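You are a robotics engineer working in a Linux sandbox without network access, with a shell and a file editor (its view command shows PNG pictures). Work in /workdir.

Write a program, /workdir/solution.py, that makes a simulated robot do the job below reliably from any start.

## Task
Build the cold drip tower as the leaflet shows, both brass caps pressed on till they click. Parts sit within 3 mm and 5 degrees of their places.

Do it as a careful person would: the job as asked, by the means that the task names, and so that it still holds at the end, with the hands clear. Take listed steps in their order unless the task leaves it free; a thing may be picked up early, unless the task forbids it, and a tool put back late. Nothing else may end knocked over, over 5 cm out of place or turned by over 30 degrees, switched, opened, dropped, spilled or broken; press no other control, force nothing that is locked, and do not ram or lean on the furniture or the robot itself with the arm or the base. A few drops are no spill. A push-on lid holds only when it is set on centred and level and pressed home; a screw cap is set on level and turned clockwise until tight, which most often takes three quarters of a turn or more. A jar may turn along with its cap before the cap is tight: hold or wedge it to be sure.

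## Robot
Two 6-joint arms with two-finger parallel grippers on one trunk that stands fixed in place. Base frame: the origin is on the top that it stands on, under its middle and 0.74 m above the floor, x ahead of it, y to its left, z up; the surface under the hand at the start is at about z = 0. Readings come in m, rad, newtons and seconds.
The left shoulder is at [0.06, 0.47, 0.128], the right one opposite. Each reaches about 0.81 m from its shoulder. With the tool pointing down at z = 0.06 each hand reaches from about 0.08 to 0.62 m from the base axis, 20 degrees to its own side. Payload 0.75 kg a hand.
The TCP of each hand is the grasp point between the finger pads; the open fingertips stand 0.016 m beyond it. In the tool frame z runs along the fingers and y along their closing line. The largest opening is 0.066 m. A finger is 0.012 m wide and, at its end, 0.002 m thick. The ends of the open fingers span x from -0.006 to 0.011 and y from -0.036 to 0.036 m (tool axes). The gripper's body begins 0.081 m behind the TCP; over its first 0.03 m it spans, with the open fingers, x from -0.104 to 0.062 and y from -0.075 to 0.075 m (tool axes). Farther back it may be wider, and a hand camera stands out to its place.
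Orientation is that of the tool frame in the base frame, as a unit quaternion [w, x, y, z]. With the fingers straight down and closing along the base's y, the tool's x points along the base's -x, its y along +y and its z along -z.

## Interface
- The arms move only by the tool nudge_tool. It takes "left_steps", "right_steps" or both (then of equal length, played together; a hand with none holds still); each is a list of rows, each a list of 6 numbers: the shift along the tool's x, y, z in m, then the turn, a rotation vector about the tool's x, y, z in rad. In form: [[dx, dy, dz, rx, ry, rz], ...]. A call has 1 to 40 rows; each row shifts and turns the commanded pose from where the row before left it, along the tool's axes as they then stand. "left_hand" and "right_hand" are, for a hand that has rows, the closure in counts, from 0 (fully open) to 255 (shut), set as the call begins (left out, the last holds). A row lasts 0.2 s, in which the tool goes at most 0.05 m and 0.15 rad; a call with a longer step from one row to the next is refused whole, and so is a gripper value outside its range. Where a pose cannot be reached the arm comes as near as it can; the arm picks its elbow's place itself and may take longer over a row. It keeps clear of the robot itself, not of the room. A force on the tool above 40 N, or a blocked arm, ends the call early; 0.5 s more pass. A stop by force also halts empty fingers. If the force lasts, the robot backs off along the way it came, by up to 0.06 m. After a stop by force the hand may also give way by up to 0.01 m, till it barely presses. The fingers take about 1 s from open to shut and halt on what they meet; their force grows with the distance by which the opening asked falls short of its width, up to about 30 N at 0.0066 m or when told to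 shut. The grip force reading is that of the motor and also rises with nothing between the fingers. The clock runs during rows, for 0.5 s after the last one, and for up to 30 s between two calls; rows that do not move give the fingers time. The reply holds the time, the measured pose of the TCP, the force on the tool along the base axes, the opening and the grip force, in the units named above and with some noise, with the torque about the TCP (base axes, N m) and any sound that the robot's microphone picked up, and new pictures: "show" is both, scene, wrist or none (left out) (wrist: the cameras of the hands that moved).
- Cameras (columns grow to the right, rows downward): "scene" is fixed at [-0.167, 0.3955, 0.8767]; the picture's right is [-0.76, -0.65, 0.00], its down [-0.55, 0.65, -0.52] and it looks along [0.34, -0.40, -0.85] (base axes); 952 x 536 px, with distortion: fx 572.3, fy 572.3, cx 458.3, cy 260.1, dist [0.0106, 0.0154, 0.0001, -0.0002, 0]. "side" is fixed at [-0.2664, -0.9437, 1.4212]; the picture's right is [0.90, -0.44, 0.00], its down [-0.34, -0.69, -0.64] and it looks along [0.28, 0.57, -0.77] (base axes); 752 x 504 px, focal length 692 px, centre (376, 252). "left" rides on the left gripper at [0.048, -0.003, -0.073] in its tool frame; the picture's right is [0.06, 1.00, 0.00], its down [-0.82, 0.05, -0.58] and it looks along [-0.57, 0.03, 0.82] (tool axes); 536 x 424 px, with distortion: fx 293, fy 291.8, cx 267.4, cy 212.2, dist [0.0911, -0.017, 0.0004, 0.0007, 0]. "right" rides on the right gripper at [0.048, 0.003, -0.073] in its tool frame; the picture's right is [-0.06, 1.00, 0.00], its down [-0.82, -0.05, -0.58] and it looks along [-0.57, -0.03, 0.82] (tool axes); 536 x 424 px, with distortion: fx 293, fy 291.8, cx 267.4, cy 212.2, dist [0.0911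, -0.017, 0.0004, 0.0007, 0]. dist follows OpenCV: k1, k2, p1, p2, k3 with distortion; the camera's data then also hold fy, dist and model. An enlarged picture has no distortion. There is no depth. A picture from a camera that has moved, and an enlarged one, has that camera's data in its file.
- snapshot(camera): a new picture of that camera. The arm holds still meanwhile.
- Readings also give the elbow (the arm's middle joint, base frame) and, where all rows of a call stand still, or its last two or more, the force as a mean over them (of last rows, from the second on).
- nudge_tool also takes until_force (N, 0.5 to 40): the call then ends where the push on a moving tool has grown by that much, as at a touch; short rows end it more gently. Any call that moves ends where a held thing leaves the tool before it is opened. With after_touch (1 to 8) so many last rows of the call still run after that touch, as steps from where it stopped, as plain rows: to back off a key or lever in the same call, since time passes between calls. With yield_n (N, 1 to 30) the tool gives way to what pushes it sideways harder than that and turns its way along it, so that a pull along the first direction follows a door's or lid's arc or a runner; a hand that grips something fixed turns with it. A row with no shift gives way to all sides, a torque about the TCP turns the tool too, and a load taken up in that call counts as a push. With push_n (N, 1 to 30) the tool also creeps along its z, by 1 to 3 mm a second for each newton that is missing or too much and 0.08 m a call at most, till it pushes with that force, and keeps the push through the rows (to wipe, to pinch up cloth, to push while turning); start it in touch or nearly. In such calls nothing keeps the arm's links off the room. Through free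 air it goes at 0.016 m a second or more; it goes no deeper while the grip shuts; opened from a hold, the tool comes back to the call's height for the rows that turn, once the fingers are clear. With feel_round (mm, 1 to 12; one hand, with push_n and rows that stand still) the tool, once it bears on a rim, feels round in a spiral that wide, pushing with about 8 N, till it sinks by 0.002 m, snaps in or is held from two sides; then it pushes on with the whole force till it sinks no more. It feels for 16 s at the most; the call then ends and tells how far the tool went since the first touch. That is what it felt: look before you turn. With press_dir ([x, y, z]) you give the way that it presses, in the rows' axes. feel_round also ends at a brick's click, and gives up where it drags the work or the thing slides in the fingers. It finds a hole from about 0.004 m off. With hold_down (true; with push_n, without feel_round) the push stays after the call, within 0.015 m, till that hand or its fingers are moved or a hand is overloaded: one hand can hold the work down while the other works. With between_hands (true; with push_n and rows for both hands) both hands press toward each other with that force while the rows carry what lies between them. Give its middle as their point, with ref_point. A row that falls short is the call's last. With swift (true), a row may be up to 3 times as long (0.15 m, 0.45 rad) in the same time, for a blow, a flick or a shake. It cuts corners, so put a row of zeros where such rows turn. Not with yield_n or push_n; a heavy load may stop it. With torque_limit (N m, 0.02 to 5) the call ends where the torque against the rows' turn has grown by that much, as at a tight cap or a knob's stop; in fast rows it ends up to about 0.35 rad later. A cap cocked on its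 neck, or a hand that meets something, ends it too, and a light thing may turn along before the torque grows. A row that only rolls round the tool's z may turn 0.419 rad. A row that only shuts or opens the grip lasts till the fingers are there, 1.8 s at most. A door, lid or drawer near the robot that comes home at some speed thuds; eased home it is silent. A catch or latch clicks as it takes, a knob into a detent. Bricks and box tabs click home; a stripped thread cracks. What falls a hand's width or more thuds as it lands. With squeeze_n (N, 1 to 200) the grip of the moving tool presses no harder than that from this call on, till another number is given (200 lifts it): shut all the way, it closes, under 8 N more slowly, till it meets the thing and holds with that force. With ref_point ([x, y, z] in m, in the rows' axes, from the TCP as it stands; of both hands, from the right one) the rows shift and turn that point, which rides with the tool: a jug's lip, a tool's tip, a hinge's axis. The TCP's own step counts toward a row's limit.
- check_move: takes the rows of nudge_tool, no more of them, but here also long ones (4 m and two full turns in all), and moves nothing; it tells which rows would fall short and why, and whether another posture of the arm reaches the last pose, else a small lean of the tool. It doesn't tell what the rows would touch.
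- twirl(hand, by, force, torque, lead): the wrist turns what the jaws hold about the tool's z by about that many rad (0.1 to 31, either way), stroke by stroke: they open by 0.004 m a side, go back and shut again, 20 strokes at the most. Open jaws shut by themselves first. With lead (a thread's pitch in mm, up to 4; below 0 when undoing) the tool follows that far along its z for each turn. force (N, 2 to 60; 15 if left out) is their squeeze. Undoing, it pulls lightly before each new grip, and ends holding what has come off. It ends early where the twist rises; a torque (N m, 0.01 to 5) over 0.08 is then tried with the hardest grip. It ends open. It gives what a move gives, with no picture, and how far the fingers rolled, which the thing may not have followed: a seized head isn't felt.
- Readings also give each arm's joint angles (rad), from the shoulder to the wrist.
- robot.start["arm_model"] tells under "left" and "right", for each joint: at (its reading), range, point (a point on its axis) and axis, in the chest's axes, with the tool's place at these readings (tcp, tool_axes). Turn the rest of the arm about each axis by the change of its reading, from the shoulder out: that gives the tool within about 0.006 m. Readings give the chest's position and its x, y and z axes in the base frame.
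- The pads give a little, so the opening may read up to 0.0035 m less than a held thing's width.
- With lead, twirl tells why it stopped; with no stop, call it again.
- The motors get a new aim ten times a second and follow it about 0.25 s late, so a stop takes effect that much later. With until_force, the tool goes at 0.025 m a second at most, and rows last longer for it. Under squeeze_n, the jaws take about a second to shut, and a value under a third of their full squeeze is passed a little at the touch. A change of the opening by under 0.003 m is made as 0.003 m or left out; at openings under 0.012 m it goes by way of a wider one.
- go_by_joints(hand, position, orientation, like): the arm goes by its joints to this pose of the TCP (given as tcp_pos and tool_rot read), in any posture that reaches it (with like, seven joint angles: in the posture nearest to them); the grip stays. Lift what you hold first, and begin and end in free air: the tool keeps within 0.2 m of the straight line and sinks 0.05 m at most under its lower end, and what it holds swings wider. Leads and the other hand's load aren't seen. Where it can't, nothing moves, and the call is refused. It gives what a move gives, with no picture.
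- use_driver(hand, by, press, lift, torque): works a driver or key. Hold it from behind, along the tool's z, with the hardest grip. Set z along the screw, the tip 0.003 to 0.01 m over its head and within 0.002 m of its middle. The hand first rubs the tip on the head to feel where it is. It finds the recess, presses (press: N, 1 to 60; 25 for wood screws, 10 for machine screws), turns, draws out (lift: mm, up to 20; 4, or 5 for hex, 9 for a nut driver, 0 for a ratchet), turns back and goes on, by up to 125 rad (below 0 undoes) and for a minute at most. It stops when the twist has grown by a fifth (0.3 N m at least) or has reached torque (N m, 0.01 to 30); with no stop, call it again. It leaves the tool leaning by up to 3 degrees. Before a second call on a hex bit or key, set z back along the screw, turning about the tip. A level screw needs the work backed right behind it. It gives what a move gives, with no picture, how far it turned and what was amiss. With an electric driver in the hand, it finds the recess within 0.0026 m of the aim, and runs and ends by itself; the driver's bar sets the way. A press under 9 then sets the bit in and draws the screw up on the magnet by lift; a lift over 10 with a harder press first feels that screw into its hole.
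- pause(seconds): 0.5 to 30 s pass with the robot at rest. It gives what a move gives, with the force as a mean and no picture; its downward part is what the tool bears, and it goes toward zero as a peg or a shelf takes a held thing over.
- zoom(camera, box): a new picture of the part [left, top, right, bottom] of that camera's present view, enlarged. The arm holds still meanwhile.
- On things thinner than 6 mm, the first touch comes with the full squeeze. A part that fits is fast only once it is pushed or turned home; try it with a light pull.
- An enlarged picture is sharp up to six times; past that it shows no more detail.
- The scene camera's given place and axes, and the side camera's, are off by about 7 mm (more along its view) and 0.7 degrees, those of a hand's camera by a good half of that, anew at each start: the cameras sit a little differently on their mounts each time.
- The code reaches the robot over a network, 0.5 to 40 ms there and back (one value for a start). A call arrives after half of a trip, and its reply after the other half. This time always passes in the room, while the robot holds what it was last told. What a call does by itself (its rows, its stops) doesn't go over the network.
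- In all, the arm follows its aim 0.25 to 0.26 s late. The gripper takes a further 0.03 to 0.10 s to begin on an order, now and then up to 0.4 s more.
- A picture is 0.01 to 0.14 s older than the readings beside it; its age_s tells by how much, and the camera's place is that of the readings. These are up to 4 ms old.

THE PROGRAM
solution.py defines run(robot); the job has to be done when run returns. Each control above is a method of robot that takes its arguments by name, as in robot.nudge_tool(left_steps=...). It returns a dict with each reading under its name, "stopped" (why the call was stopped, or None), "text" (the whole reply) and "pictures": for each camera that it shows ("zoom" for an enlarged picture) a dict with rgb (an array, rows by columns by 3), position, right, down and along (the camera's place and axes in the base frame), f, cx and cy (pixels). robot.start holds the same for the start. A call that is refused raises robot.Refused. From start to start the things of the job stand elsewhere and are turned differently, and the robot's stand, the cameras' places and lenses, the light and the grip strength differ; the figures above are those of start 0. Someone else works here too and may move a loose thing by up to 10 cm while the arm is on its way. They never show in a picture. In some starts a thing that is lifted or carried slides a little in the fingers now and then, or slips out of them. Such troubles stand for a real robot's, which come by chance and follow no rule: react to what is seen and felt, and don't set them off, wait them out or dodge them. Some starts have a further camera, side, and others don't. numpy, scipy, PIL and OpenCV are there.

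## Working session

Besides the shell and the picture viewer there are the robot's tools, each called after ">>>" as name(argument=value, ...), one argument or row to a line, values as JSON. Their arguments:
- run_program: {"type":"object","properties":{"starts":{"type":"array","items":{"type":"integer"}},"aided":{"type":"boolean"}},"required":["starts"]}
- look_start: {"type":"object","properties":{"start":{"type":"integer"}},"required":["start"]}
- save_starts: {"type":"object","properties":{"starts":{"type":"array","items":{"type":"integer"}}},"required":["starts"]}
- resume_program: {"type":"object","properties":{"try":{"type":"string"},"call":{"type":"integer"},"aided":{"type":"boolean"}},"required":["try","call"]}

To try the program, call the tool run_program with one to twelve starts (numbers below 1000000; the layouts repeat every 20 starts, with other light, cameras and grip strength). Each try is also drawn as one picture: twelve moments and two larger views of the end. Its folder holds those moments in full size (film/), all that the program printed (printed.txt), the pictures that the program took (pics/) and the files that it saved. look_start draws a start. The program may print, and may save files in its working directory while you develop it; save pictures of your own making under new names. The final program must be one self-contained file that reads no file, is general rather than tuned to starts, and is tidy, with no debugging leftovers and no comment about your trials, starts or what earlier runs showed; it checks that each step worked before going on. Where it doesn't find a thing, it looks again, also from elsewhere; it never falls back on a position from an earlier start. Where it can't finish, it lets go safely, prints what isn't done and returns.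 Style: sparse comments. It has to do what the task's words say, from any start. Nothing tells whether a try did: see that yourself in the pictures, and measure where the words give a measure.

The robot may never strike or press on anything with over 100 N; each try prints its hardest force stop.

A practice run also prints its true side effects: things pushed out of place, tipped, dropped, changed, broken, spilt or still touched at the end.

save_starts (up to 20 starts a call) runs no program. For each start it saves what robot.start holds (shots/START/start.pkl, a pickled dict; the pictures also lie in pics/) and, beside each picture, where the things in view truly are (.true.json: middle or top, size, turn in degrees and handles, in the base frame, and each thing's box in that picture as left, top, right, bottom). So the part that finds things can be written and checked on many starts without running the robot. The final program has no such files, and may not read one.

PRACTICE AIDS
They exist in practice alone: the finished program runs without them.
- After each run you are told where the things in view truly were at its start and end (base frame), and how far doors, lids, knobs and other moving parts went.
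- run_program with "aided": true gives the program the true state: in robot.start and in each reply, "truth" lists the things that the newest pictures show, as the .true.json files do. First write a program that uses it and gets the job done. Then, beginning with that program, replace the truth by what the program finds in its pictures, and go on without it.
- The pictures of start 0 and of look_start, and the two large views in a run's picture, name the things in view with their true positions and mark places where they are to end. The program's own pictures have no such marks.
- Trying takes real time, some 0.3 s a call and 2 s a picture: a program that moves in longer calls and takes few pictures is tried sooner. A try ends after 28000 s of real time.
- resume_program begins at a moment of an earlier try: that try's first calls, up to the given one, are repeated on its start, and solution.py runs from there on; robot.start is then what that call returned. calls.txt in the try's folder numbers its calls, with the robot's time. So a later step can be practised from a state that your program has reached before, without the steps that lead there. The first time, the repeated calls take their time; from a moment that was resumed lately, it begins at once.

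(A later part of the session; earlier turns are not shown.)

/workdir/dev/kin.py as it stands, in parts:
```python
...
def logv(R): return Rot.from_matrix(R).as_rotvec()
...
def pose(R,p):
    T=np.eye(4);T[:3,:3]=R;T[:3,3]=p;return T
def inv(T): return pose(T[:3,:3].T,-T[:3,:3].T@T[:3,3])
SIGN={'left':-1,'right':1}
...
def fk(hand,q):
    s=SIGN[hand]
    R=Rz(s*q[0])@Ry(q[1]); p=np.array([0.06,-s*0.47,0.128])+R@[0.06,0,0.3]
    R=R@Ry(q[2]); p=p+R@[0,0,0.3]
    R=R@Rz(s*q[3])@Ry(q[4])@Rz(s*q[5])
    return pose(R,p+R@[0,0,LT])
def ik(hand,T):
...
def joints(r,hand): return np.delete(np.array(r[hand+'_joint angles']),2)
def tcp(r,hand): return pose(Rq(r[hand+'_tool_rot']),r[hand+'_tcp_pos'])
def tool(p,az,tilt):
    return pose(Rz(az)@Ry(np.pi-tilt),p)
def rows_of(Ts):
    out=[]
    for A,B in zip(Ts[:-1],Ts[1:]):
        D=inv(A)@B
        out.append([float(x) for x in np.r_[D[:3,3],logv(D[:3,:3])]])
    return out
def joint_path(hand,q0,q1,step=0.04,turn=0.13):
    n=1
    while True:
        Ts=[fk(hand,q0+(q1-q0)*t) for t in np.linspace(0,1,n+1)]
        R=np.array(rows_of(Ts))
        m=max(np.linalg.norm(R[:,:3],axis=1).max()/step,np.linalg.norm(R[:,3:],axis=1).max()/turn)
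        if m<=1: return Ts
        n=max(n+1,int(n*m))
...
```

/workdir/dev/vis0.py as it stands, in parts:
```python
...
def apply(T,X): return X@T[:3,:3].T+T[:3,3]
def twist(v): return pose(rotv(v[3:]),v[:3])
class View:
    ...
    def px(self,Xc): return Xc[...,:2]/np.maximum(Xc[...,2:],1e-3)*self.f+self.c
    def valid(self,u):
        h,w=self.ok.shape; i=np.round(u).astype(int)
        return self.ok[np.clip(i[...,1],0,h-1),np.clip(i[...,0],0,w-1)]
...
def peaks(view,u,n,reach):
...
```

>>> run_program(
  starts=[7,17],
  aided=true,
)

```text
start 7: the program ran to its end; ended at 47 s after 30 calls; force stops 0; side effects: none; picture: runs/006_start7/film.png
truly, at the start (base frame, m): drip tower base middle [0.298, -0.017, 0.017], turned 143.0 degrees; long dark post middle [0.368, 0.33, 0.064], turned -90.0 degrees; short pale post middle [0.368, -0.31, 0.057], turned -90.0 degrees; wooden deck middle [0.427, 0.346, 0.015], turned 91.0 degrees; long dark post middle [0.368, 0.27, 0.064], turned -90.0 degrees; short pale post middle [0.368, -0.37, 0.057], turned -90.0 degrees; wooden deck middle [0.436, -0.305, 0.015], turned -90.0 degrees; glass carafe middle [0.325, 0.155, 0.04], turned 25.0 degrees; white carafe lid middle [0.234, 0.179, 0.017], turned 115.0 degrees; amber coffee chamber middle [0.293, 0.325, 0.037], turned -90.0 degrees; filter plunger middle [0.31, 0.259, 0.037], turned 57.0 degrees; black chamber lid middle [0.204, 0.311, 0.017], turned 116.0 degrees; blue water glass middle [0.271, -0.197, 0.04], turned 139.0 degrees; drip needle middle [0.397, -0.158, 0.051], turned 27.0 degrees; blue lid middle [0.286, -0.379, 0.017], turned 11.0 degrees; brass cap middle [0.436, 0.142, 0.021], turned -90.0 degrees
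truly, at the end (base frame, m): drip tower base middle [0.298, -0.017, 0.017], turned 143.0 degrees; long dark post middle [0.368, 0.33, 0.064], turned -90.0 degrees; short pale post middle [0.368, -0.31, 0.057], turned -90.0 degrees; wooden deck middle [0.427, 0.346, 0.015], turned 91.0 degrees; long dark post middle [0.368, 0.27, 0.064], turned -90.0 degrees; short pale post middle [0.368, -0.37, 0.057], turned -90.0 degrees; wooden deck middle [0.436, -0.305, 0.015], turned -90.0 degrees; glass carafe middle [0.325, 0.155, 0.04], turned 25.0 degrees; white carafe lid middle [0.234, 0.179, 0.017], turned 115.0 degrees; amber coffee chamber middle [0.293, 0.325, 0.037], turned -90.0 degrees; filter plunger middle [0.31, 0.259, 0.037], turned 57.0 degrees; black chamber lid middle [0.204, 0.311, 0.017], turned 116.0 degrees; blue water glass middle [0.271, -0.197, 0.04], turned 139.0 degrees; drip needle middle [0.397, -0.158, 0.051], turned 27.0 degrees; blue lid middle [0.286, -0.379, 0.017], turned 11.0 degrees; brass cap middle [0.436, 0.142, 0.021], turned -90.0 degrees

start 17: the program ran to its end; ended at 29 s after 13 calls; force stops 0; side effects: none; picture: runs/006_start17/film.png
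truly, at the start (base frame, m): drip tower base middle [0.304, -0.001, 0.017], turned -31.0 degrees; long dark post middle [0.368, 0.33, 0.064], turned -90.0 degrees; short pale post middle [0.368, -0.31, 0.057], turned -90.0 degrees; wooden deck middle [0.436, 0.265, 0.015], turned -90.0 degrees; long dark post middle [0.368, 0.27, 0.064], turned -90.0 degrees; short pale post middle [0.368, -0.37, 0.057], turned -90.0 degrees; wooden deck middle [0.436, -0.305, 0.015], turned -90.0 degrees; glass carafe middle [0.363, 0.17, 0.04], turned -90.0 degrees; white carafe lid middle [0.282, 0.167, 0.017], turned -92.0 degrees; amber coffee chamber middle [0.293, 0.325, 0.037], turned -90.0 degrees; filter plunger middle [0.293, 0.245, 0.037], turned -90.0 degrees; black chamber lid middle [0.178, 0.217, 0.007], turned -95.0 degrees; blue water glass middle [0.158, -0.157, 0.03], turned 66.0 degrees; drip needle middle [0.329, -0.205, 0.051], turned 126.0 degrees; blue lid middle [0.268, -0.33, 0.017], turned -90.0 degrees; brass cap middle [0.447, 0.117, 0.021], turned 103.0 degrees
truly, at the end (base frame, m): drip tower base middle [0.304, -0.001, 0.017], turned -31.0 degrees; long dark post middle [0.368, 0.33, 0.064], turned -90.0 degrees; short pale post middle [0.368, -0.31, 0.057], turned -90.0 degrees; wooden deck middle [0.436, 0.265, 0.015], turned -90.0 degrees; long dark post middle [0.368, 0.27, 0.064], turned -90.0 degrees; short pale post middle [0.368, -0.37, 0.057], turned -90.0 degrees; wooden deck middle [0.436, -0.305, 0.015], turned -90.0 degrees; glass carafe middle [0.363, 0.17, 0.04], turned -90.0 degrees; white carafe lid middle [0.282, 0.167, 0.017], turned -92.0 degrees; amber coffee chamber middle [0.293, 0.325, 0.037], turned -90.0 degrees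; filter plunger middle [0.293, 0.245, 0.037], turned -90.0 degrees; black chamber lid middle [0.178, 0.217, 0.007], turned -95.0 degrees; blue water glass middle [0.158, -0.157, 0.03], turned 66.0 degrees; blue lid middle [0.268, -0.33, 0.017], turned -90.0 degrees; brass cap middle [0.447, 0.117, 0.021], turned 103.0 degrees; brass cap middle [0.323, -0.424, 0.01], turned -2.0 degrees
```

```bash
cd /workdir/dev; cat > t9.py <<'EOF'
from vis0 import *
s,D=pickle.load(open('../runs/006_start7/data.pkl','rb'))
g=lambda im:(255*(im[:,:,::-1]/255.)**0.55).astype(np.uint8)
O=[d for d in D if d[0]=='open']
print([(d[1],d[2]['left_width'],d[2]['left_finger_force']) for d in O])
ims=[g(View(d[2]['pictures']['left']).rgb) for d in O]
cv2.imwrite('../v/a.png',np.vstack([np.hstack([ims[0],ims[1],ims[2]]),np.hstack([ims[3],ims[4],ims[5]])]))
L=[d for d in D if d[0]=='look']
cv2.imwrite('../v/b.png',np.vstack([np.hstack([cv2.resize(g(d[3]['pictures']['zoom']['rgb']),(400,316)) for d in L]),np.hstack([cv2.resize(g(d[4]['pictures']['zoom']['rgb'])[:,200:750],(400,390)) for d in L])]))
EOF
python3 t9.py
```

```text
[(0, 0.066, 0.0), (60, 0.05, 0.2), (120, 0.035, 0.1), (180, 0.019, 0.1), (220, 0.01, 0.0), (255, 0.0, 20.8), (0, 0.0656, 0.0)]
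```

View /workdir/v/a.png

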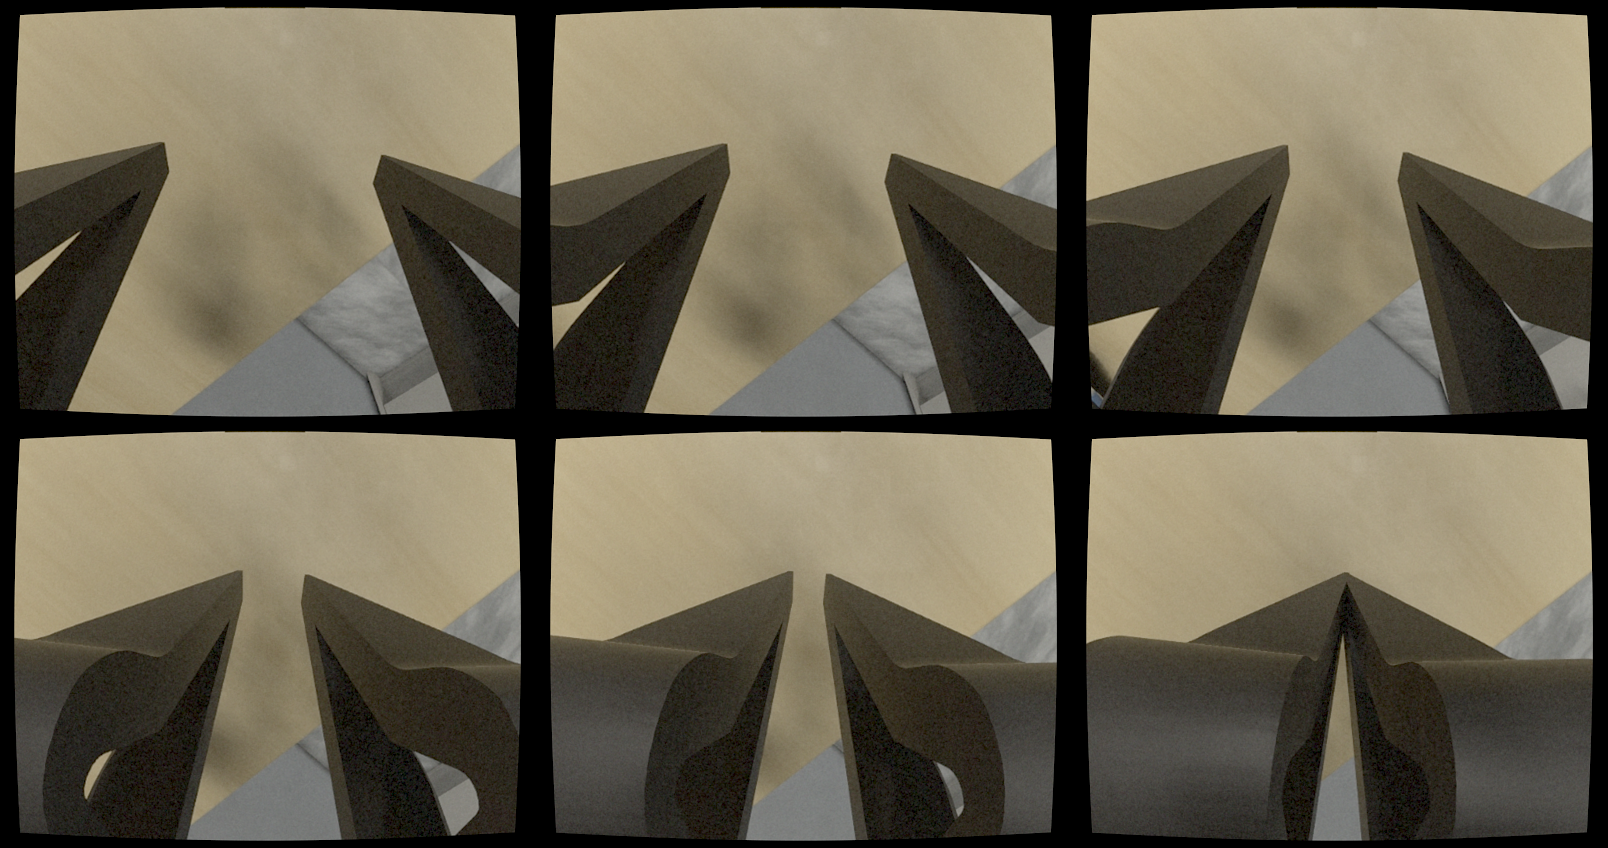

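View /workdir/v/b.png

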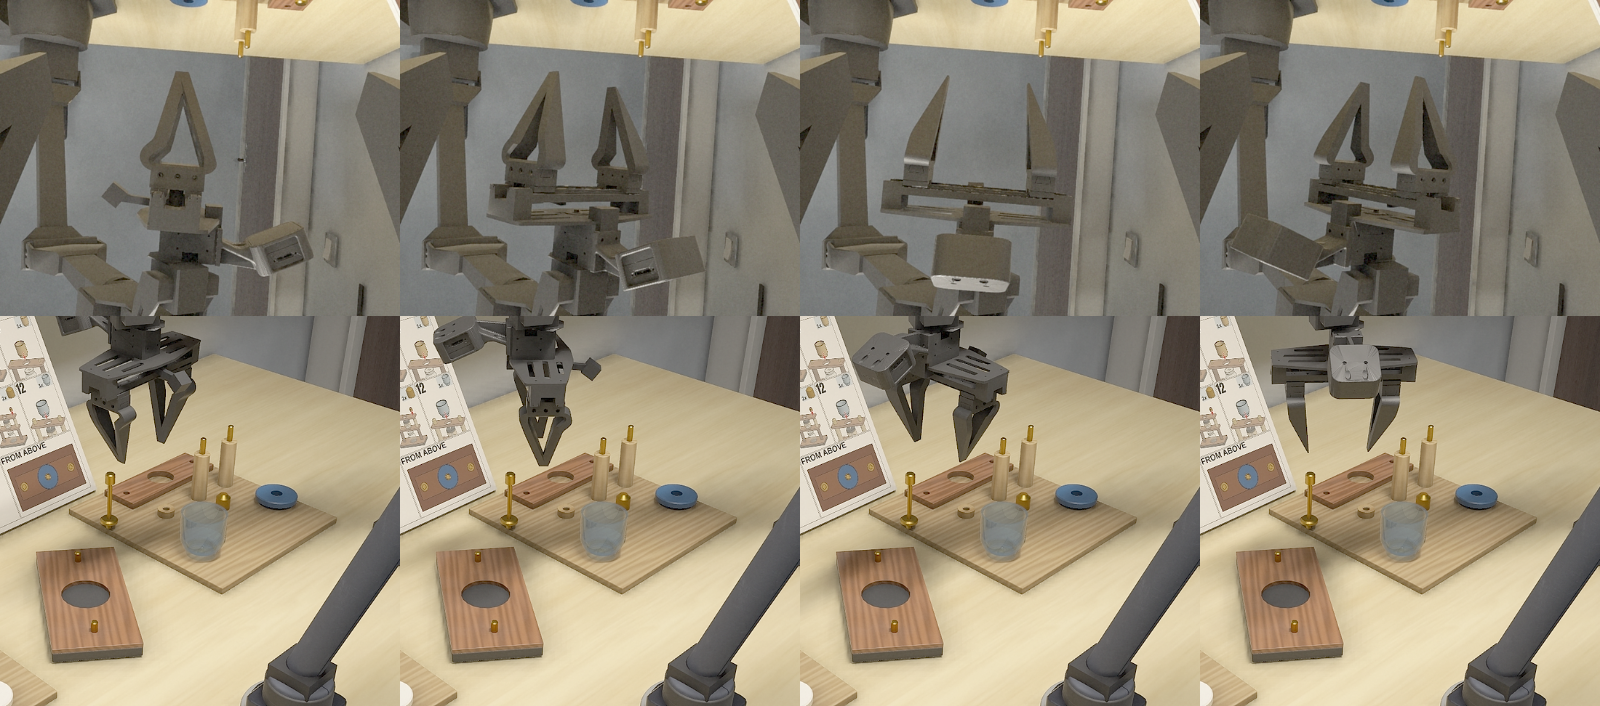

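```bash
cd /workdir/dev; cat > t10.py <<'EOF'
from vis0 import *
from scipy.optimize import least_squares
np.set_printoptions(linewidth=200,suppress=True,precision=2)
def cam_nom(h):
    s=-SIGN[h]
    R=Rot.from_matrix(np.c_[[s*0.06,1,0.001],[-.817,s*.049,-.575],[-.574,s*.035,.818]]).as_matrix()
    return pose(R,[0.048,-s*0.003,-0.073])
# model (mm): tip z, xa(+x), xb(-x), ya outer at tip, slopes
def segs(m,w):
    zt,xa,xb,ya,sxa,sya,sxb,syb,yb=m
    out=[]
    for s in (1,-1):
        A=np.array([xa,s*(w/2+ya),zt]);B=np.array([xb,s*(w/2+yb),zt]);A2=np.array([xa,s*(w/2+yb),zt])
        out+=[(A+np.array([sxa,s*sya,-1])*2,A+np.array([sxa,s*sya,-1])*45,24),(B+np.array([sxb,s*syb,-1])*2,B+np.array([sxb,s*syb,-1])*60,30),(A2*.85+B*.15,A2*.15+B*.85,8)]
    X=np.vstack([np.linspace(a,b,n) for a,b,n in out])*1e-3
    D=np.vstack([np.tile((b-a)/np.linalg.norm(b-a),(n,1)) for a,b,n in out])
    return X,D
sets=[]
for run in ('006_start7','006_start17'):
    s,D=pickle.load(open(f'../runs/{run}/data.pkl','rb'))
    for h in SIGN: sets.append((h,[(d[2]['pictures'][h],d[2][h+'_width']*1e3) for d in D if d[0]=='open' and d[1]<200]))
for i in range(20):
    if i in (7,17): continue
    s=pickle.load(open(f'../shots/{i}/start.pkl','rb'))
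    for h in SIGN: sets.append((h,[(s['pictures'][h],66.)]))
def mk(P):
    v=View(P); L=cv2.GaussianBlur(v.rgb.astype(np.float32),(0,0),0.8)/130
    v.gx=cv2.Sobel(L,cv2.CV_32F,1,0,scale=1/8); v.gy=cv2.Sobel(L,cv2.CV_32F,0,1,scale=1/8); v.L=L.mean(2); return v
sets=[(h,[(mk(P),w) for P,w in L]) for h,L in sets]
m=np.array([16,7.5,-2.3,1.5,0.25,0.28,-0.22,0.08,0.])
def proj(v,h,e,m,w):
    X,D=segs(m,w); M=inv(cam_nom(h)@twist(e)); Xc=apply(M,X); u=v.px(Xc); t=v.px(Xc+D@M[:3,:3].T*1e-4)-u; t/=np.linalg.norm(t,axis=1,keepdims=True)
    return u,np.c_[-t[:,1],t[:,0]]
E=[]
for h,L in sets:
    v,w=L[0]
    d=(v.L<0.4).astype(np.uint8)
    best=None
    G=np.stack(np.meshgrid(*[np.arange(-12,12.1,1.)]*3),-1).reshape(-1,3)*1e-3
    X,_=segs(m,w); u,n=proj(v,h,np.zeros(6),m,w); Xc=apply(inv(cam_nom(h)),X)
    k=Xc[:,2]>0.062
    U=v.px(Xc[None,k]-G[:,None]); gm=cv2.GaussianBlur(np.minimum(np.hypot(v.gx,v.gy).mean(2),0.08),(0,0),2)*cv2.dilate(cv2.erode((v.L<0.3).astype(np.uint8),np.ones((5,5))),np.ones((13,13)))
    U=np.round(U).astype(int); sc=gm[np.clip(U[...,1],0,423),np.clip(U[...,0],0,535)].mean(1)
    E.append(np.r_[G[sc.argmax()],0,0,0])
E=np.array(E)
for reach,sig in ((14,4),(10,3),(6,1.5),(3,.7),(2,.5)):
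    obs=[]
    for (h,L),e in zip(sets,E):
        o=[]
        for v,w in L:
            u,n=proj(v,h,e,m,w); off,ww=peaks(v,u,n,reach); k=ww[:,0]>0.04
            o.append((u+off[:,:1]*n,n,k))
        obs.append(o)
    def res(x):
        mm=x[:9]; EE=x[9:].reshape(-1,6)*1e-3; out=[]
        for (h,L),e,o in zip(sets,EE,obs):
            for (v,w),(p,n,k) in zip(L,o):
                u,_=proj(v,h,e,mm,w); r=((u-p)*n).sum(1)[k]/sig; out.append(r/(1+r*r)**.35*0.5)
        return np.r_[np.concatenate(out),(EE/[.003,.003,.005,.007,.007,.007]).ravel(),(mm[0]-16)/0.3]
    r=least_squares(res,np.r_[m,E.ravel()*1e3],max_nfev=6)
    m=r.x[:9];E=r.x[9:].reshape(-1,6)*1e-3
    print(m,np.median(abs(r.fun))*sig*2)
print(E[:4]*1e3);print(E.mean(0)*1e3,E.std(0)*1e3)
ims=[]
for (h,L),e in list(zip(sets,E))[:12:2]:
    v,w=L[min(len(L)-1,2)]; im=(255*(v.rgb[:,:,::-1]/255.)**.6).astype(np.uint8).copy()
    for p in proj(v,h,e,m,w)[0]: cv2.circle(im,(int(p[0]+.5),int(p[1]+.5)),1,(0,255,0),-1)
    ims.append(im)
cv2.imwrite('../v/a.png',np.vstack([np.hstack(ims[:3]),np.hstack(ims[3:])]))
EOF
time python3 t10.py
cat > t11.py <<'EOF'
from vis0 import *
run='005_start17'
s,D=pickle.load(open(f'../runs/{run}/data.pkl','rb'))
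F=pickle.load(open(f'../runs/{run}/fit.pkl','rb'))
x,y=np.meshgrid(np.arange(700)*1e-3,np.arange(1200)*1e-3-0.6,indexing='ij')
W=np.stack([x,y,x*0+0.01],-1)
st=[]
for k,h,C,q,n,H in F[::2]:
    v=View(D[k][2]['pictures'][h]); Xc=apply(inv(C),W); u=v.px(Xc).astype(np.float32)
    im=cv2.remap(v.rgb,u,None,cv2.INTER_LINEAR).astype(np.float32)
    ok=(im.max(2)>50)&v.valid(u)&(Xc[...,2]>0.05)&(np.linalg.norm(Xc,axis=-1)<0.6)
    im[~ok]=np.nan; st.append(im.astype(np.float16))
st=np.array(st)
im=np.zeros(st.shape[1:],np.uint8)
for i in range(0,700,50): im[i:i+50]=np.nan_to_num(np.nanmedian(st[:,i:i+50].astype(np.float32),0))
cv2.imwrite('../v/b.png',im[:,:,::-1])
EOF
python3 t11.py 2>/dev/null
```

```text
[16.02  8.54 -1.2   1.68  0.21  0.4  -0.35  0.1  -0.17] 0.22731268473304092
[16.03  8.54 -1.31  1.74  0.2   0.44 -0.37  0.1  -0.14] 0.1760282378224137
[16.06  8.49 -1.35  1.87  0.2   0.44 -0.37  0.1  -0.08] 0.11843597853033823
[16.07  8.49 -1.36  1.89  0.2   0.44 -0.37  0.1  -0.06] 0.08519251331157575
[16.07  8.48 -1.36  1.9   0.2   0.44 -0.37  0.1  -0.06] 0.07581960460997332
[[-0.35  0.26  6.48 -3.82 -8.9  -2.84]
 [-0.63 -1.13 -4.    3.31 -4.56 -0.74]
 [ 1.03 -1.75 -1.92 -2.44  5.53 -2.22]
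 [ 0.04  1.91 -9.58  2.82 -5.78 -0.18]]
[ 0.86  0.07 -0.43 -0.18  1.13 -0.17] [1.92 2.43 4.42 3.46 4.5  4.04]
real	4m31.982s
user	4m31.863s
sys	0m1.456s
```

View /workdir/v/b.png

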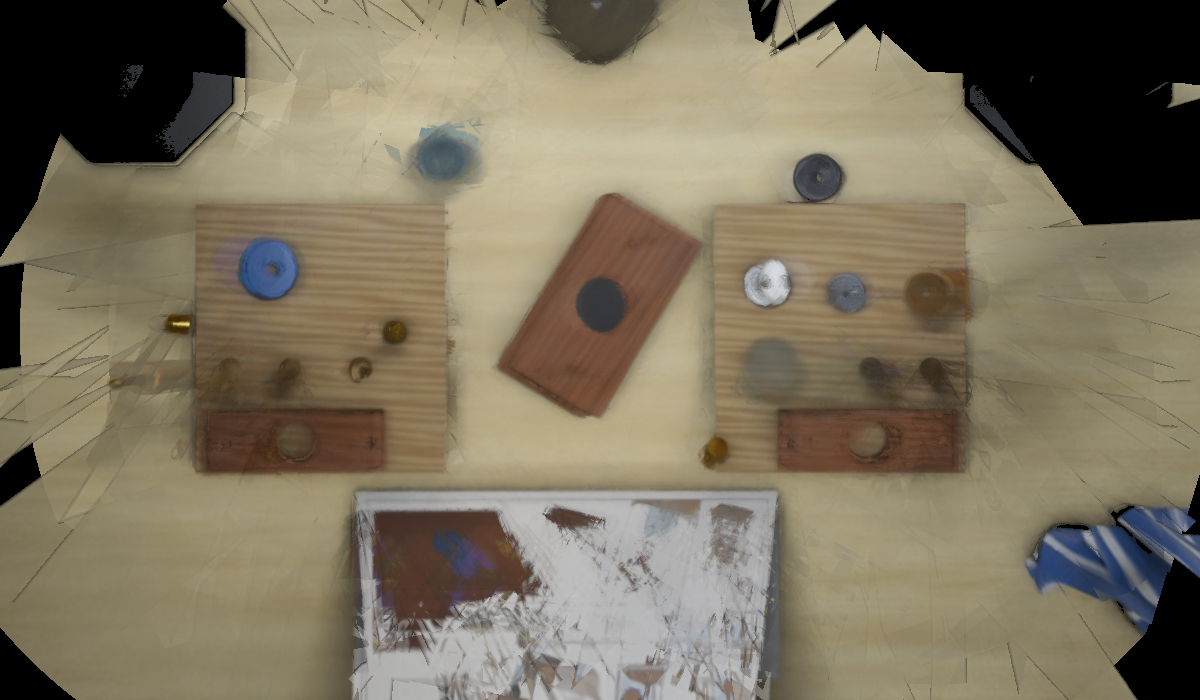

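```bash
cd /workdir/dev; cat > t12.py <<'EOF'
from vis0 import *
np.set_printoptions(linewidth=200,suppress=True,precision=3)
def jac(h,q):
    T=fk(h,q);J=np.zeros((6,6))
    for j in range(6):
        d=np.zeros(6);d[j]=1e-6;T2=fk(h,q+d)
        J[:,j]=np.r_[T2[:3,3]-T[:3,3],logv(T2[:3,:3]@T[:3,:3].T)]/1e-6
    return J
s,D=pickle.load(open('../runs/006_start7/data.pkl','rb'))
for d in D[:7]:
    r=d[2];P=r['pictures']['left']; print(r['left_tcp_pos'],r['left_tool_rot'],P['position'].tolist(),P['along'].tolist(),r['left_joint angles'])
for run in ('005_start17','005_start7','005_start10','005_start9'):
    s,D=pickle.load(open(f'../runs/{run}/data.pkl','rb'))
    for h in SIGN:
        E=[];TA=[];DQ=[];prev=None;RR=[]
        for hh,T,r in D:
            if hh!=h: continue
            q=joints(r,h); qc=ik(h,T)
            tau=jac(h,q).T@np.r_[r[h+'_ft_force'],r[h+'_moment']]
            X=fk(h,q);A=tcp(r,h); RR.append(np.r_[(X[:3,3]-A[:3,3])*1e3,(ik(h,A)-q)*1e3])
            if prev is not None: E.append(qc-q);TA.append(tau);DQ.append(qc-prev)
            prev=qc
        E,TA,DQ=map(np.array,(E,TA,DQ))
        print(run,h,'kp',np.array([np.polyfit(E[:,j],TA[:,j],1)[0] for j in range(6)]).round(1),'corr',np.array([np.corrcoef(E[:,j],TA[:,j])[0,1] for j in range(6)]).round(2))
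        print('   pos',np.array([np.median(E[DQ[:,j]>0.04,j]) for j in range(6)])*1e3,'neg',np.array([np.median(E[DQ[:,j]<-0.04,j]) for j in range(6)])*1e3,'sd',np.array([np.std(E[DQ[:,j]>0.04,j]) for j in range(6)])*1e3)
        print('   fk-read',np.mean(RR,0),np.std(RR,0))
EOF
python3 t12.py
```

```text
[0.3001, 0.6785, 0.1007] [-0.137, -0.338, 0.929, -0.06] [0.2829, 0.6629, 0.1847] [0.2238, 0.2096, -0.9518] [-0.723, 0.152, 0.0, 1.847, 0.012, 1.445, -0.028]
[0.2999, 0.6784, 0.1004] [-0.138, -0.338, 0.929, -0.06] [0.2828, 0.6628, 0.1844] [0.2228, 0.2088, -0.9523] [-0.723, 0.152, 0.0, 1.847, 0.012, 1.445, -0.028]
[0.2996, 0.6784, 0.1001] [-0.139, -0.338, 0.929, -0.06] [0.2828, 0.6626, 0.1841] [0.2215, 0.2081, -0.9527] [-0.723, 0.152, 0.0, 1.848, 0.012, 1.445, -0.028]
[0.2997, 0.6785, 0.0996] [-0.138, -0.338, 0.929, -0.06] [0.283, 0.6627, 0.1834] [0.2226, 0.209, -0.9523] [-0.723, 0.152, 0.0, 1.848, 0.012, 1.443, -0.028]
[0.2993, 0.6782, 0.0996] [-0.139, -0.338, 0.929, -0.06] [0.2827, 0.6625, 0.1838] [0.2206, 0.2068, -0.9532] [-0.723, 0.154, 0.0, 1.848, 0.012, 1.445, -0.028]
[0.2993, 0.678, 0.0994] [-0.14, -0.338, 0.929, -0.061] [0.2827, 0.6625, 0.1835] [0.2201, 0.2064, -0.9534] [-0.723, 0.154, 0.0, 1.85, 0.01, 1.445, -0.028]
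[0.2992, 0.6778, 0.099] [-0.14, -0.338, 0.929, -0.061] [0.2824, 0.6622, 0.1831] [0.2192, 0.206, -0.9537] [-0.723, 0.154, 0.0, 1.85, 0.01, 1.445, -0.028]
005_start17 left kp [ 13.2   3.9 -57.4  -7.6   5.6  -0.6] corr [ 0.3   0.14 -0.54 -0.31  0.04 -0.18]
   pos [ 2.025  7.695 13.065  0.496 -2.442  7.247] neg [  1.024 -20.366  -1.88   -0.93   -7.161  -1.512] sd [5.251 8.521 7.656 4.43  5.949 5.92 ]
   fk-read [ 0.287 -0.251  0.067  0.029 -1.423  1.956  0.058 -0.512  0.719] [0.24  0.251 0.297 0.975 0.934 1.084 1.265 1.153 1.588]
005_start17 right kp [  6.7   1.8 -90.2 -11.4   3.   -0.2] corr [ 0.21  0.11 -0.78 -0.49  0.03 -0.09]
   pos [ 4.009 18.713  3.026 -6.668  6.857  7.153] neg [  7.537 -10.446 -11.725  -7.748  -6.746   3.448] sd [5.072 3.651 3.336 6.288 4.74  5.558]
   fk-read [ 0.306  0.23   0.11  -0.159 -1.48   2.074  0.192 -0.711  0.355] [0.21  0.236 0.282 0.821 0.731 0.844 1.12  1.077 1.348]
005_start7 left kp [  -1.     4.6 -113.1   -2.1   22.3   -0.6] corr [-0.02  0.14 -0.75 -0.1   0.11 -0.24]
   pos [-0.865 12.545  3.102  2.278  4.27   3.039] neg [ -2.485 -14.016 -14.248  -0.131  -1.656  -2.632] sd [5.384 4.764 5.033 4.098 2.795 7.692]
   fk-read [ 0.303 -0.247  0.06   0.134 -1.855  2.382  0.165 -1.045  0.756] [0.259 0.216 0.324 1.125 0.935 1.243 1.266 1.075 1.377]
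005_start7 right kp [-16.6  11.6 -77.3  -2.3  67.6  -0.1] corr [-0.32  0.47 -0.65 -0.12  0.47 -0.01]
   pos [ 1.881 12.746  7.992 -1.472  5.391  3.922] neg [  1.892 -14.176  -8.012  -5.498  -1.879  -0.14 ] sd [3.267 6.669 4.147 7.43  7.102 4.071]
   fk-read [ 0.221  0.274 -0.055 -0.151 -1.63   1.963  0.161 -0.655  0.486] [0.319 0.242 0.362 0.974 1.065 1.449 1.413 1.511 1.443]
005_start10 left kp [ -16.9   11.5 -101.    -5.7   23.2   -0.7] corr [-0.22  0.31 -0.7  -0.26  0.16 -0.16]
   pos [ 0.921  7.827  8.835 -0.674  6.48   6.762] neg [  0.044 -16.618  -7.763  -3.383  -5.858   1.519] sd [3.298 5.355 5.195 4.203 5.486 2.768]
   fk-read [ 0.247 -0.277 -0.026  0.122 -1.844  2.336 -0.214 -1.041  0.875] [0.253 0.226 0.335 0.863 0.915 1.282 1.17  1.195 1.251]
005_start10 right kp [  4.2  10.  -88.2  -6.5  22.4  -1. ] corr [ 0.08  0.3  -0.64 -0.31  0.22 -0.26]
   pos [ 1.172 15.824  5.839 -0.356  4.683  3.771] neg [  3.598 -12.665 -10.178   1.565  -9.173   1.748] sd [2.656 4.086 4.493 7.04  5.153 4.853]
   fk-read [ 0.169  0.343  0.03  -0.198 -1.551  2.2   -0.004 -0.733  0.697] [0.262 0.238 0.27  0.864 1.028 1.31  1.21  1.363 1.231]
005_start9 left kp [  2.2   8.6 -44.5  -3.5 -25.5  -0.2] corr [ 0.05  0.26 -0.35 -0.21 -0.21 -0.05]
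   pos [0.244 4.319 8.028 4.376 2.317 4.103] neg [  0.486 -18.26    1.973   0.472  -7.78   -0.944] sd [5.731 5.516 6.358 6.087 4.969 8.636]
   fk-read [ 0.239 -0.26  -0.144 -0.233 -1.719  1.844  0.44  -0.628  0.638] [0.289 0.253 0.393 0.904 0.808 1.1   1.184 1.278 1.161]
005_start9 right kp [ -9.7  10.7 -85.1   3.3  26.7  -0.8] corr [-0.24  0.36 -0.57  0.17  0.21 -0.27]
   pos [ 1.628 11.173  9.369  4.327  1.954  0.347] neg [  0.738 -13.573  -1.657  -0.255  -5.15   -4.18 ] sd [4.469 4.855 4.902 6.711 4.57  5.398]
   fk-read [ 0.257  0.282 -0.024  0.077 -1.651  1.915 -0.103 -0.498  0.821] [0.22  0.229 0.298 0.925 0.89  1.072 1.347 1.107 1.292]
```

```bash
cd /workdir; cat > dev/e4.py <<'EOF'
def run(robot):
    r=robot.start
    cmd={h:tcp(r,h) for h in SIGN}
    def move(h,T,**kw):
        rows=rows_of(joint_path(h,ik(h,cmd[h]),ik(h,T)))
        for k in range(0,len(rows),40):
            r=robot.nudge_tool(**{h+'_steps':rows[k:k+40]},**(kw if k+40>=len(rows) else {}))
        cmd[h]=T
        if 'reach' in r['text'] or r['stopped']:
            print(h,r['stopped'],[l for l in r['text'].split('\n') if 'reach' in l])
        return r
    def sync(h,T):
        q=Rot.from_matrix(T[:3,:3]).as_quat()
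        r=robot.go_by_joints(hand=h,position=[float(x) for x in T[:3,3]],orientation=[float(x) for x in np.roll(q,1)])
        cmd[h]=T
        return r
    out=[]
    move('right',tool([0.35,-0.68,0.25],-0.7,0))
    h='left'
    for name,T in (('far',tool([0.3,0.0,0.2],-1.1,0.55)),('near',tool([0.25,0.3,0.2],-0.3,0.4))):
        move(h,T); t=robot.pause(seconds=0.5)['clock']; r=sync(h,T); out.append(('sync',ik(h,T),r,t))
        q=ik(h,T)
        for sg,n in ((1,10),(-1,20),(1,16)):
            for k in range(n):
                q=q+sg*0.004*np.array([1,1,-1,1,1,1]); r=move(h,fk(h,q)); out.append((name,q,r))
        for k in range(3):
            r=robot.pause(seconds=2); out.append((name,q,r))
    T=tool([0.13,0.12,0.2],-1.3,0.55); move(h,T,left_hand=255); sync(h,T)
    for z in [0.06]+list(np.arange(0.03,-0.05,-0.005)):
        T=tool([0.13,0.12,z],-1.3,0.55); r=move(h,T); out.append(('press',ik(h,T),r))
        if r['stopped']: break
    T=tool([0.13,0.12,0.03],-1.3,0.55);move(h,T)
    for f in (5,10,20):
        r=robot.nudge_tool(left_steps=[[0]*6]*10,push_n=f,press_dir=[float(x) for x in -T[2,:3]]); out.append(('push',ik(h,T),r))
        r=robot.nudge_tool(left_steps=[[0]*6]*3); out.append(('after',ik(h,T),r))
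    pickle.dump(out,open('data.pkl','wb'))
EOF
cat dev/kin.py dev/e4.py > solution.py
```

```text
(no output)
```

>>> run_program(
  starts=[7,10],
)

```text
start 7: the program crashed; ended at 96 s after 107 calls; force stops 0; side effects: none; picture: runs/007_start7/film.png
truly, at the start (base frame, m): drip tower base middle [0.298, -0.017, 0.017], turned 143.0 degrees; long dark post middle [0.368, 0.33, 0.064], turned -90.0 degrees; short pale post middle [0.368, -0.31, 0.057], turned -90.0 degrees; wooden deck middle [0.427, 0.346, 0.015], turned 91.0 degrees; long dark post middle [0.368, 0.27, 0.064], turned -90.0 degrees; short pale post middle [0.368, -0.37, 0.057], turned -90.0 degrees; wooden deck middle [0.436, -0.305, 0.015], turned -90.0 degrees; glass carafe middle [0.325, 0.155, 0.04], turned 25.0 degrees; white carafe lid middle [0.234, 0.179, 0.017], turned 115.0 degrees; amber coffee chamber middle [0.293, 0.325, 0.037], turned -90.0 degrees; filter plunger middle [0.31, 0.259, 0.037], turned 57.0 degrees; black chamber lid middle [0.204, 0.311, 0.017], turned 116.0 degrees; blue water glass middle [0.271, -0.197, 0.04], turned 139.0 degrees; drip needle middle [0.397, -0.158, 0.051], turned 27.0 degrees; blue lid middle [0.286, -0.379, 0.017], turned 11.0 degrees; brass cap middle [0.436, 0.142, 0.021], turned -90.0 degrees
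truly, at the end (base frame, m): drip tower base middle [0.298, -0.017, 0.017], turned 143.0 degrees; long dark post middle [0.368, 0.33, 0.064], turned -90.0 degrees; short pale post middle [0.368, -0.31, 0.057], turned -90.0 degrees; wooden deck middle [0.427, 0.346, 0.015], turned 91.0 degrees; long dark post middle [0.368, 0.27, 0.064], turned -90.0 degrees; short pale post middle [0.368, -0.37, 0.057], turned -90.0 degrees; wooden deck middle [0.436, -0.305, 0.015], turned -90.0 degrees; glass carafe middle [0.325, 0.155, 0.04], turned 25.0 degrees; white carafe lid middle [0.234, 0.179, 0.017], turned 115.0 degrees; amber coffee chamber middle [0.293, 0.325, 0.037], turned -90.0 degrees; filter plunger middle [0.31, 0.259, 0.037], turned 57.0 degrees; black chamber lid middle [0.204, 0.311, 0.017], turned 116.0 degrees; blue water glass middle [0.271, -0.197, 0.04], turned 139.0 degrees; drip needle middle [0.397, -0.158, 0.051], turned 27.0 degrees; blue lid middle [0.286, -0.379, 0.017], turned 11.0 degrees; brass cap middle [0.436, 0.142, 0.021], turned -90.0 degrees
left None ["left hand out of reach, approached as far as the arm can: row 8 (row 8: the arm would meet the robot's body; short by 0.006 m and 0.035 rad)"]
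Traceback (most recent call last):
  File "solution.py", line 83, in run
    T=tool([0.13,0.12,0.2],-1.3,0.55); move(h,T,left_hand=255); sync(h,T)
                                                                ~~~~^^^^^
  File "solution.py", line 69, in sync
    r=robot.go_by_joints(hand=h,position=[float(x) for x in T[:3,3]],orientation=[float(x) for x in np.roll(q,1)])
Refused: it found no way there; nothing moved

start 10: the program crashed; ended at 99 s after 107 calls; force stops 0; side effects: none; picture: runs/007_start10/film.png
truly, at the start (base frame, m): drip tower base middle [0.307, -0.021, 0.017], turned 141.0 degrees; long dark post middle [0.368, 0.33, 0.064], turned -90.0 degrees; short pale post middle [0.368, -0.31, 0.057], turned -90.0 degrees; wooden deck middle [0.436, 0.265, 0.015], turned -90.0 degrees; long dark post middle [0.368, 0.27, 0.064], turned -90.0 degrees; short pale post middle [0.368, -0.37, 0.057], turned -90.0 degrees; wooden deck middle [0.436, -0.305, 0.015], turned -90.0 degrees; glass carafe middle [0.32, 0.131, 0.04], turned 108.0 degrees; white carafe lid middle [0.152, 0.295, 0.007], turned 146.0 degrees; amber coffee chamber middle [0.286, 0.361, 0.037], turned -4.0 degrees; filter plunger middle [0.293, 0.22, 0.037], turned 22.0 degrees; black chamber lid middle [0.233, 0.285, 0.017], turned -90.0 degrees; blue water glass middle [0.243, -0.174, 0.04], turned -178.0 degrees; drip needle middle [0.333, -0.174, 0.051], turned 92.0 degrees; blue lid middle [0.272, -0.389, 0.017], turned -143.0 degrees; brass cap middle [0.297, 0.286, 0.021], turned -118.0 degrees
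truly, at the end (base frame, m): drip tower base middle [0.307, -0.021, 0.017], turned 141.0 degrees; long dark post middle [0.368, 0.33, 0.064], turned -90.0 degrees; short pale post middle [0.368, -0.31, 0.057], turned -90.0 degrees; wooden deck middle [0.436, 0.265, 0.015], turned -90.0 degrees; long dark post middle [0.368, 0.27, 0.064], turned -90.0 degrees; short pale post middle [0.368, -0.37, 0.057], turned -90.0 degrees; wooden deck middle [0.436, -0.305, 0.015], turned -90.0 degrees; glass carafe middle [0.32, 0.131, 0.04], turned 108.0 degrees; white carafe lid middle [0.152, 0.295, 0.007], turned 146.0 degrees; amber coffee chamber middle [0.286, 0.361, 0.037], turned -4.0 degrees; filter plunger middle [0.293, 0.22, 0.037], turned 22.0 degrees; black chamber lid middle [0.233, 0.285, 0.017], turned -90.0 degrees; blue water glass middle [0.243, -0.174, 0.04], turned -178.0 degrees; drip needle middle [0.333, -0.174, 0.051], turned 92.0 degrees; blue lid middle [0.272, -0.389, 0.017], turned -143.0 degrees; brass cap middle [0.297, 0.286, 0.021], turned -118.0 degrees
left None ["left hand out of reach, approached as far as the arm can: row 9 (row 9: the arm would meet the robot's body; short by 0.024 m and 0.105 rad)"]
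Traceback (most recent call last):
  File "solution.py", line 83, in run
    T=tool([0.13,0.12,0.2],-1.3,0.55); move(h,T,left_hand=255); sync(h,T)
                                                                ~~~~^^^^^
  File "solution.py", line 69, in sync
    r=robot.go_by_joints(hand=h,position=[float(x) for x in T[:3,3]],orientation=[float(x) for x in np.roll(q,1)])
Refused: it found no way there; nothing moved
```

```bash
cd /workdir/dev; cat > t13.py <<'EOF'
from vis0 import *
np.set_printoptions(linewidth=200,suppress=True,precision=1)
for run in ('007_start7','007_start10'):
  D=pickle.load(open(f'../runs/{run}/data.pkl','rb'))
  for i,d in enumerate(D):
    r=d[2]
    if d[0] in('far','near') and (i%3 or run[-1]=='0' and i%2): continue
    if run[-1]=='0' and d[0]=='press' and i%2: continue
    print(d[0],r['clock'],(d[1]-ik('left',tcp(r,'left')))*1e3,np.array(r['left_ft_force']),np.array(r['left_tcp_pos'])*1e3 if d[0] not in ('far','near') else '')
print(D[-2][2]['text'])
EOF
python3 t13.py
```

```text
Traceback (most recent call last):
  File "/workdir/dev/t13.py", line 4, in <module>
    D=pickle.load(open(f'../runs/{run}/data.pkl','rb'))
                  ~~~~^^^^^^^^^^^^^^^^^^^^^^^^^^^^^^^^
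FileNotFoundError: [Errno 2] No such file or directory: '../runs/007_start7/data.pkl'
```

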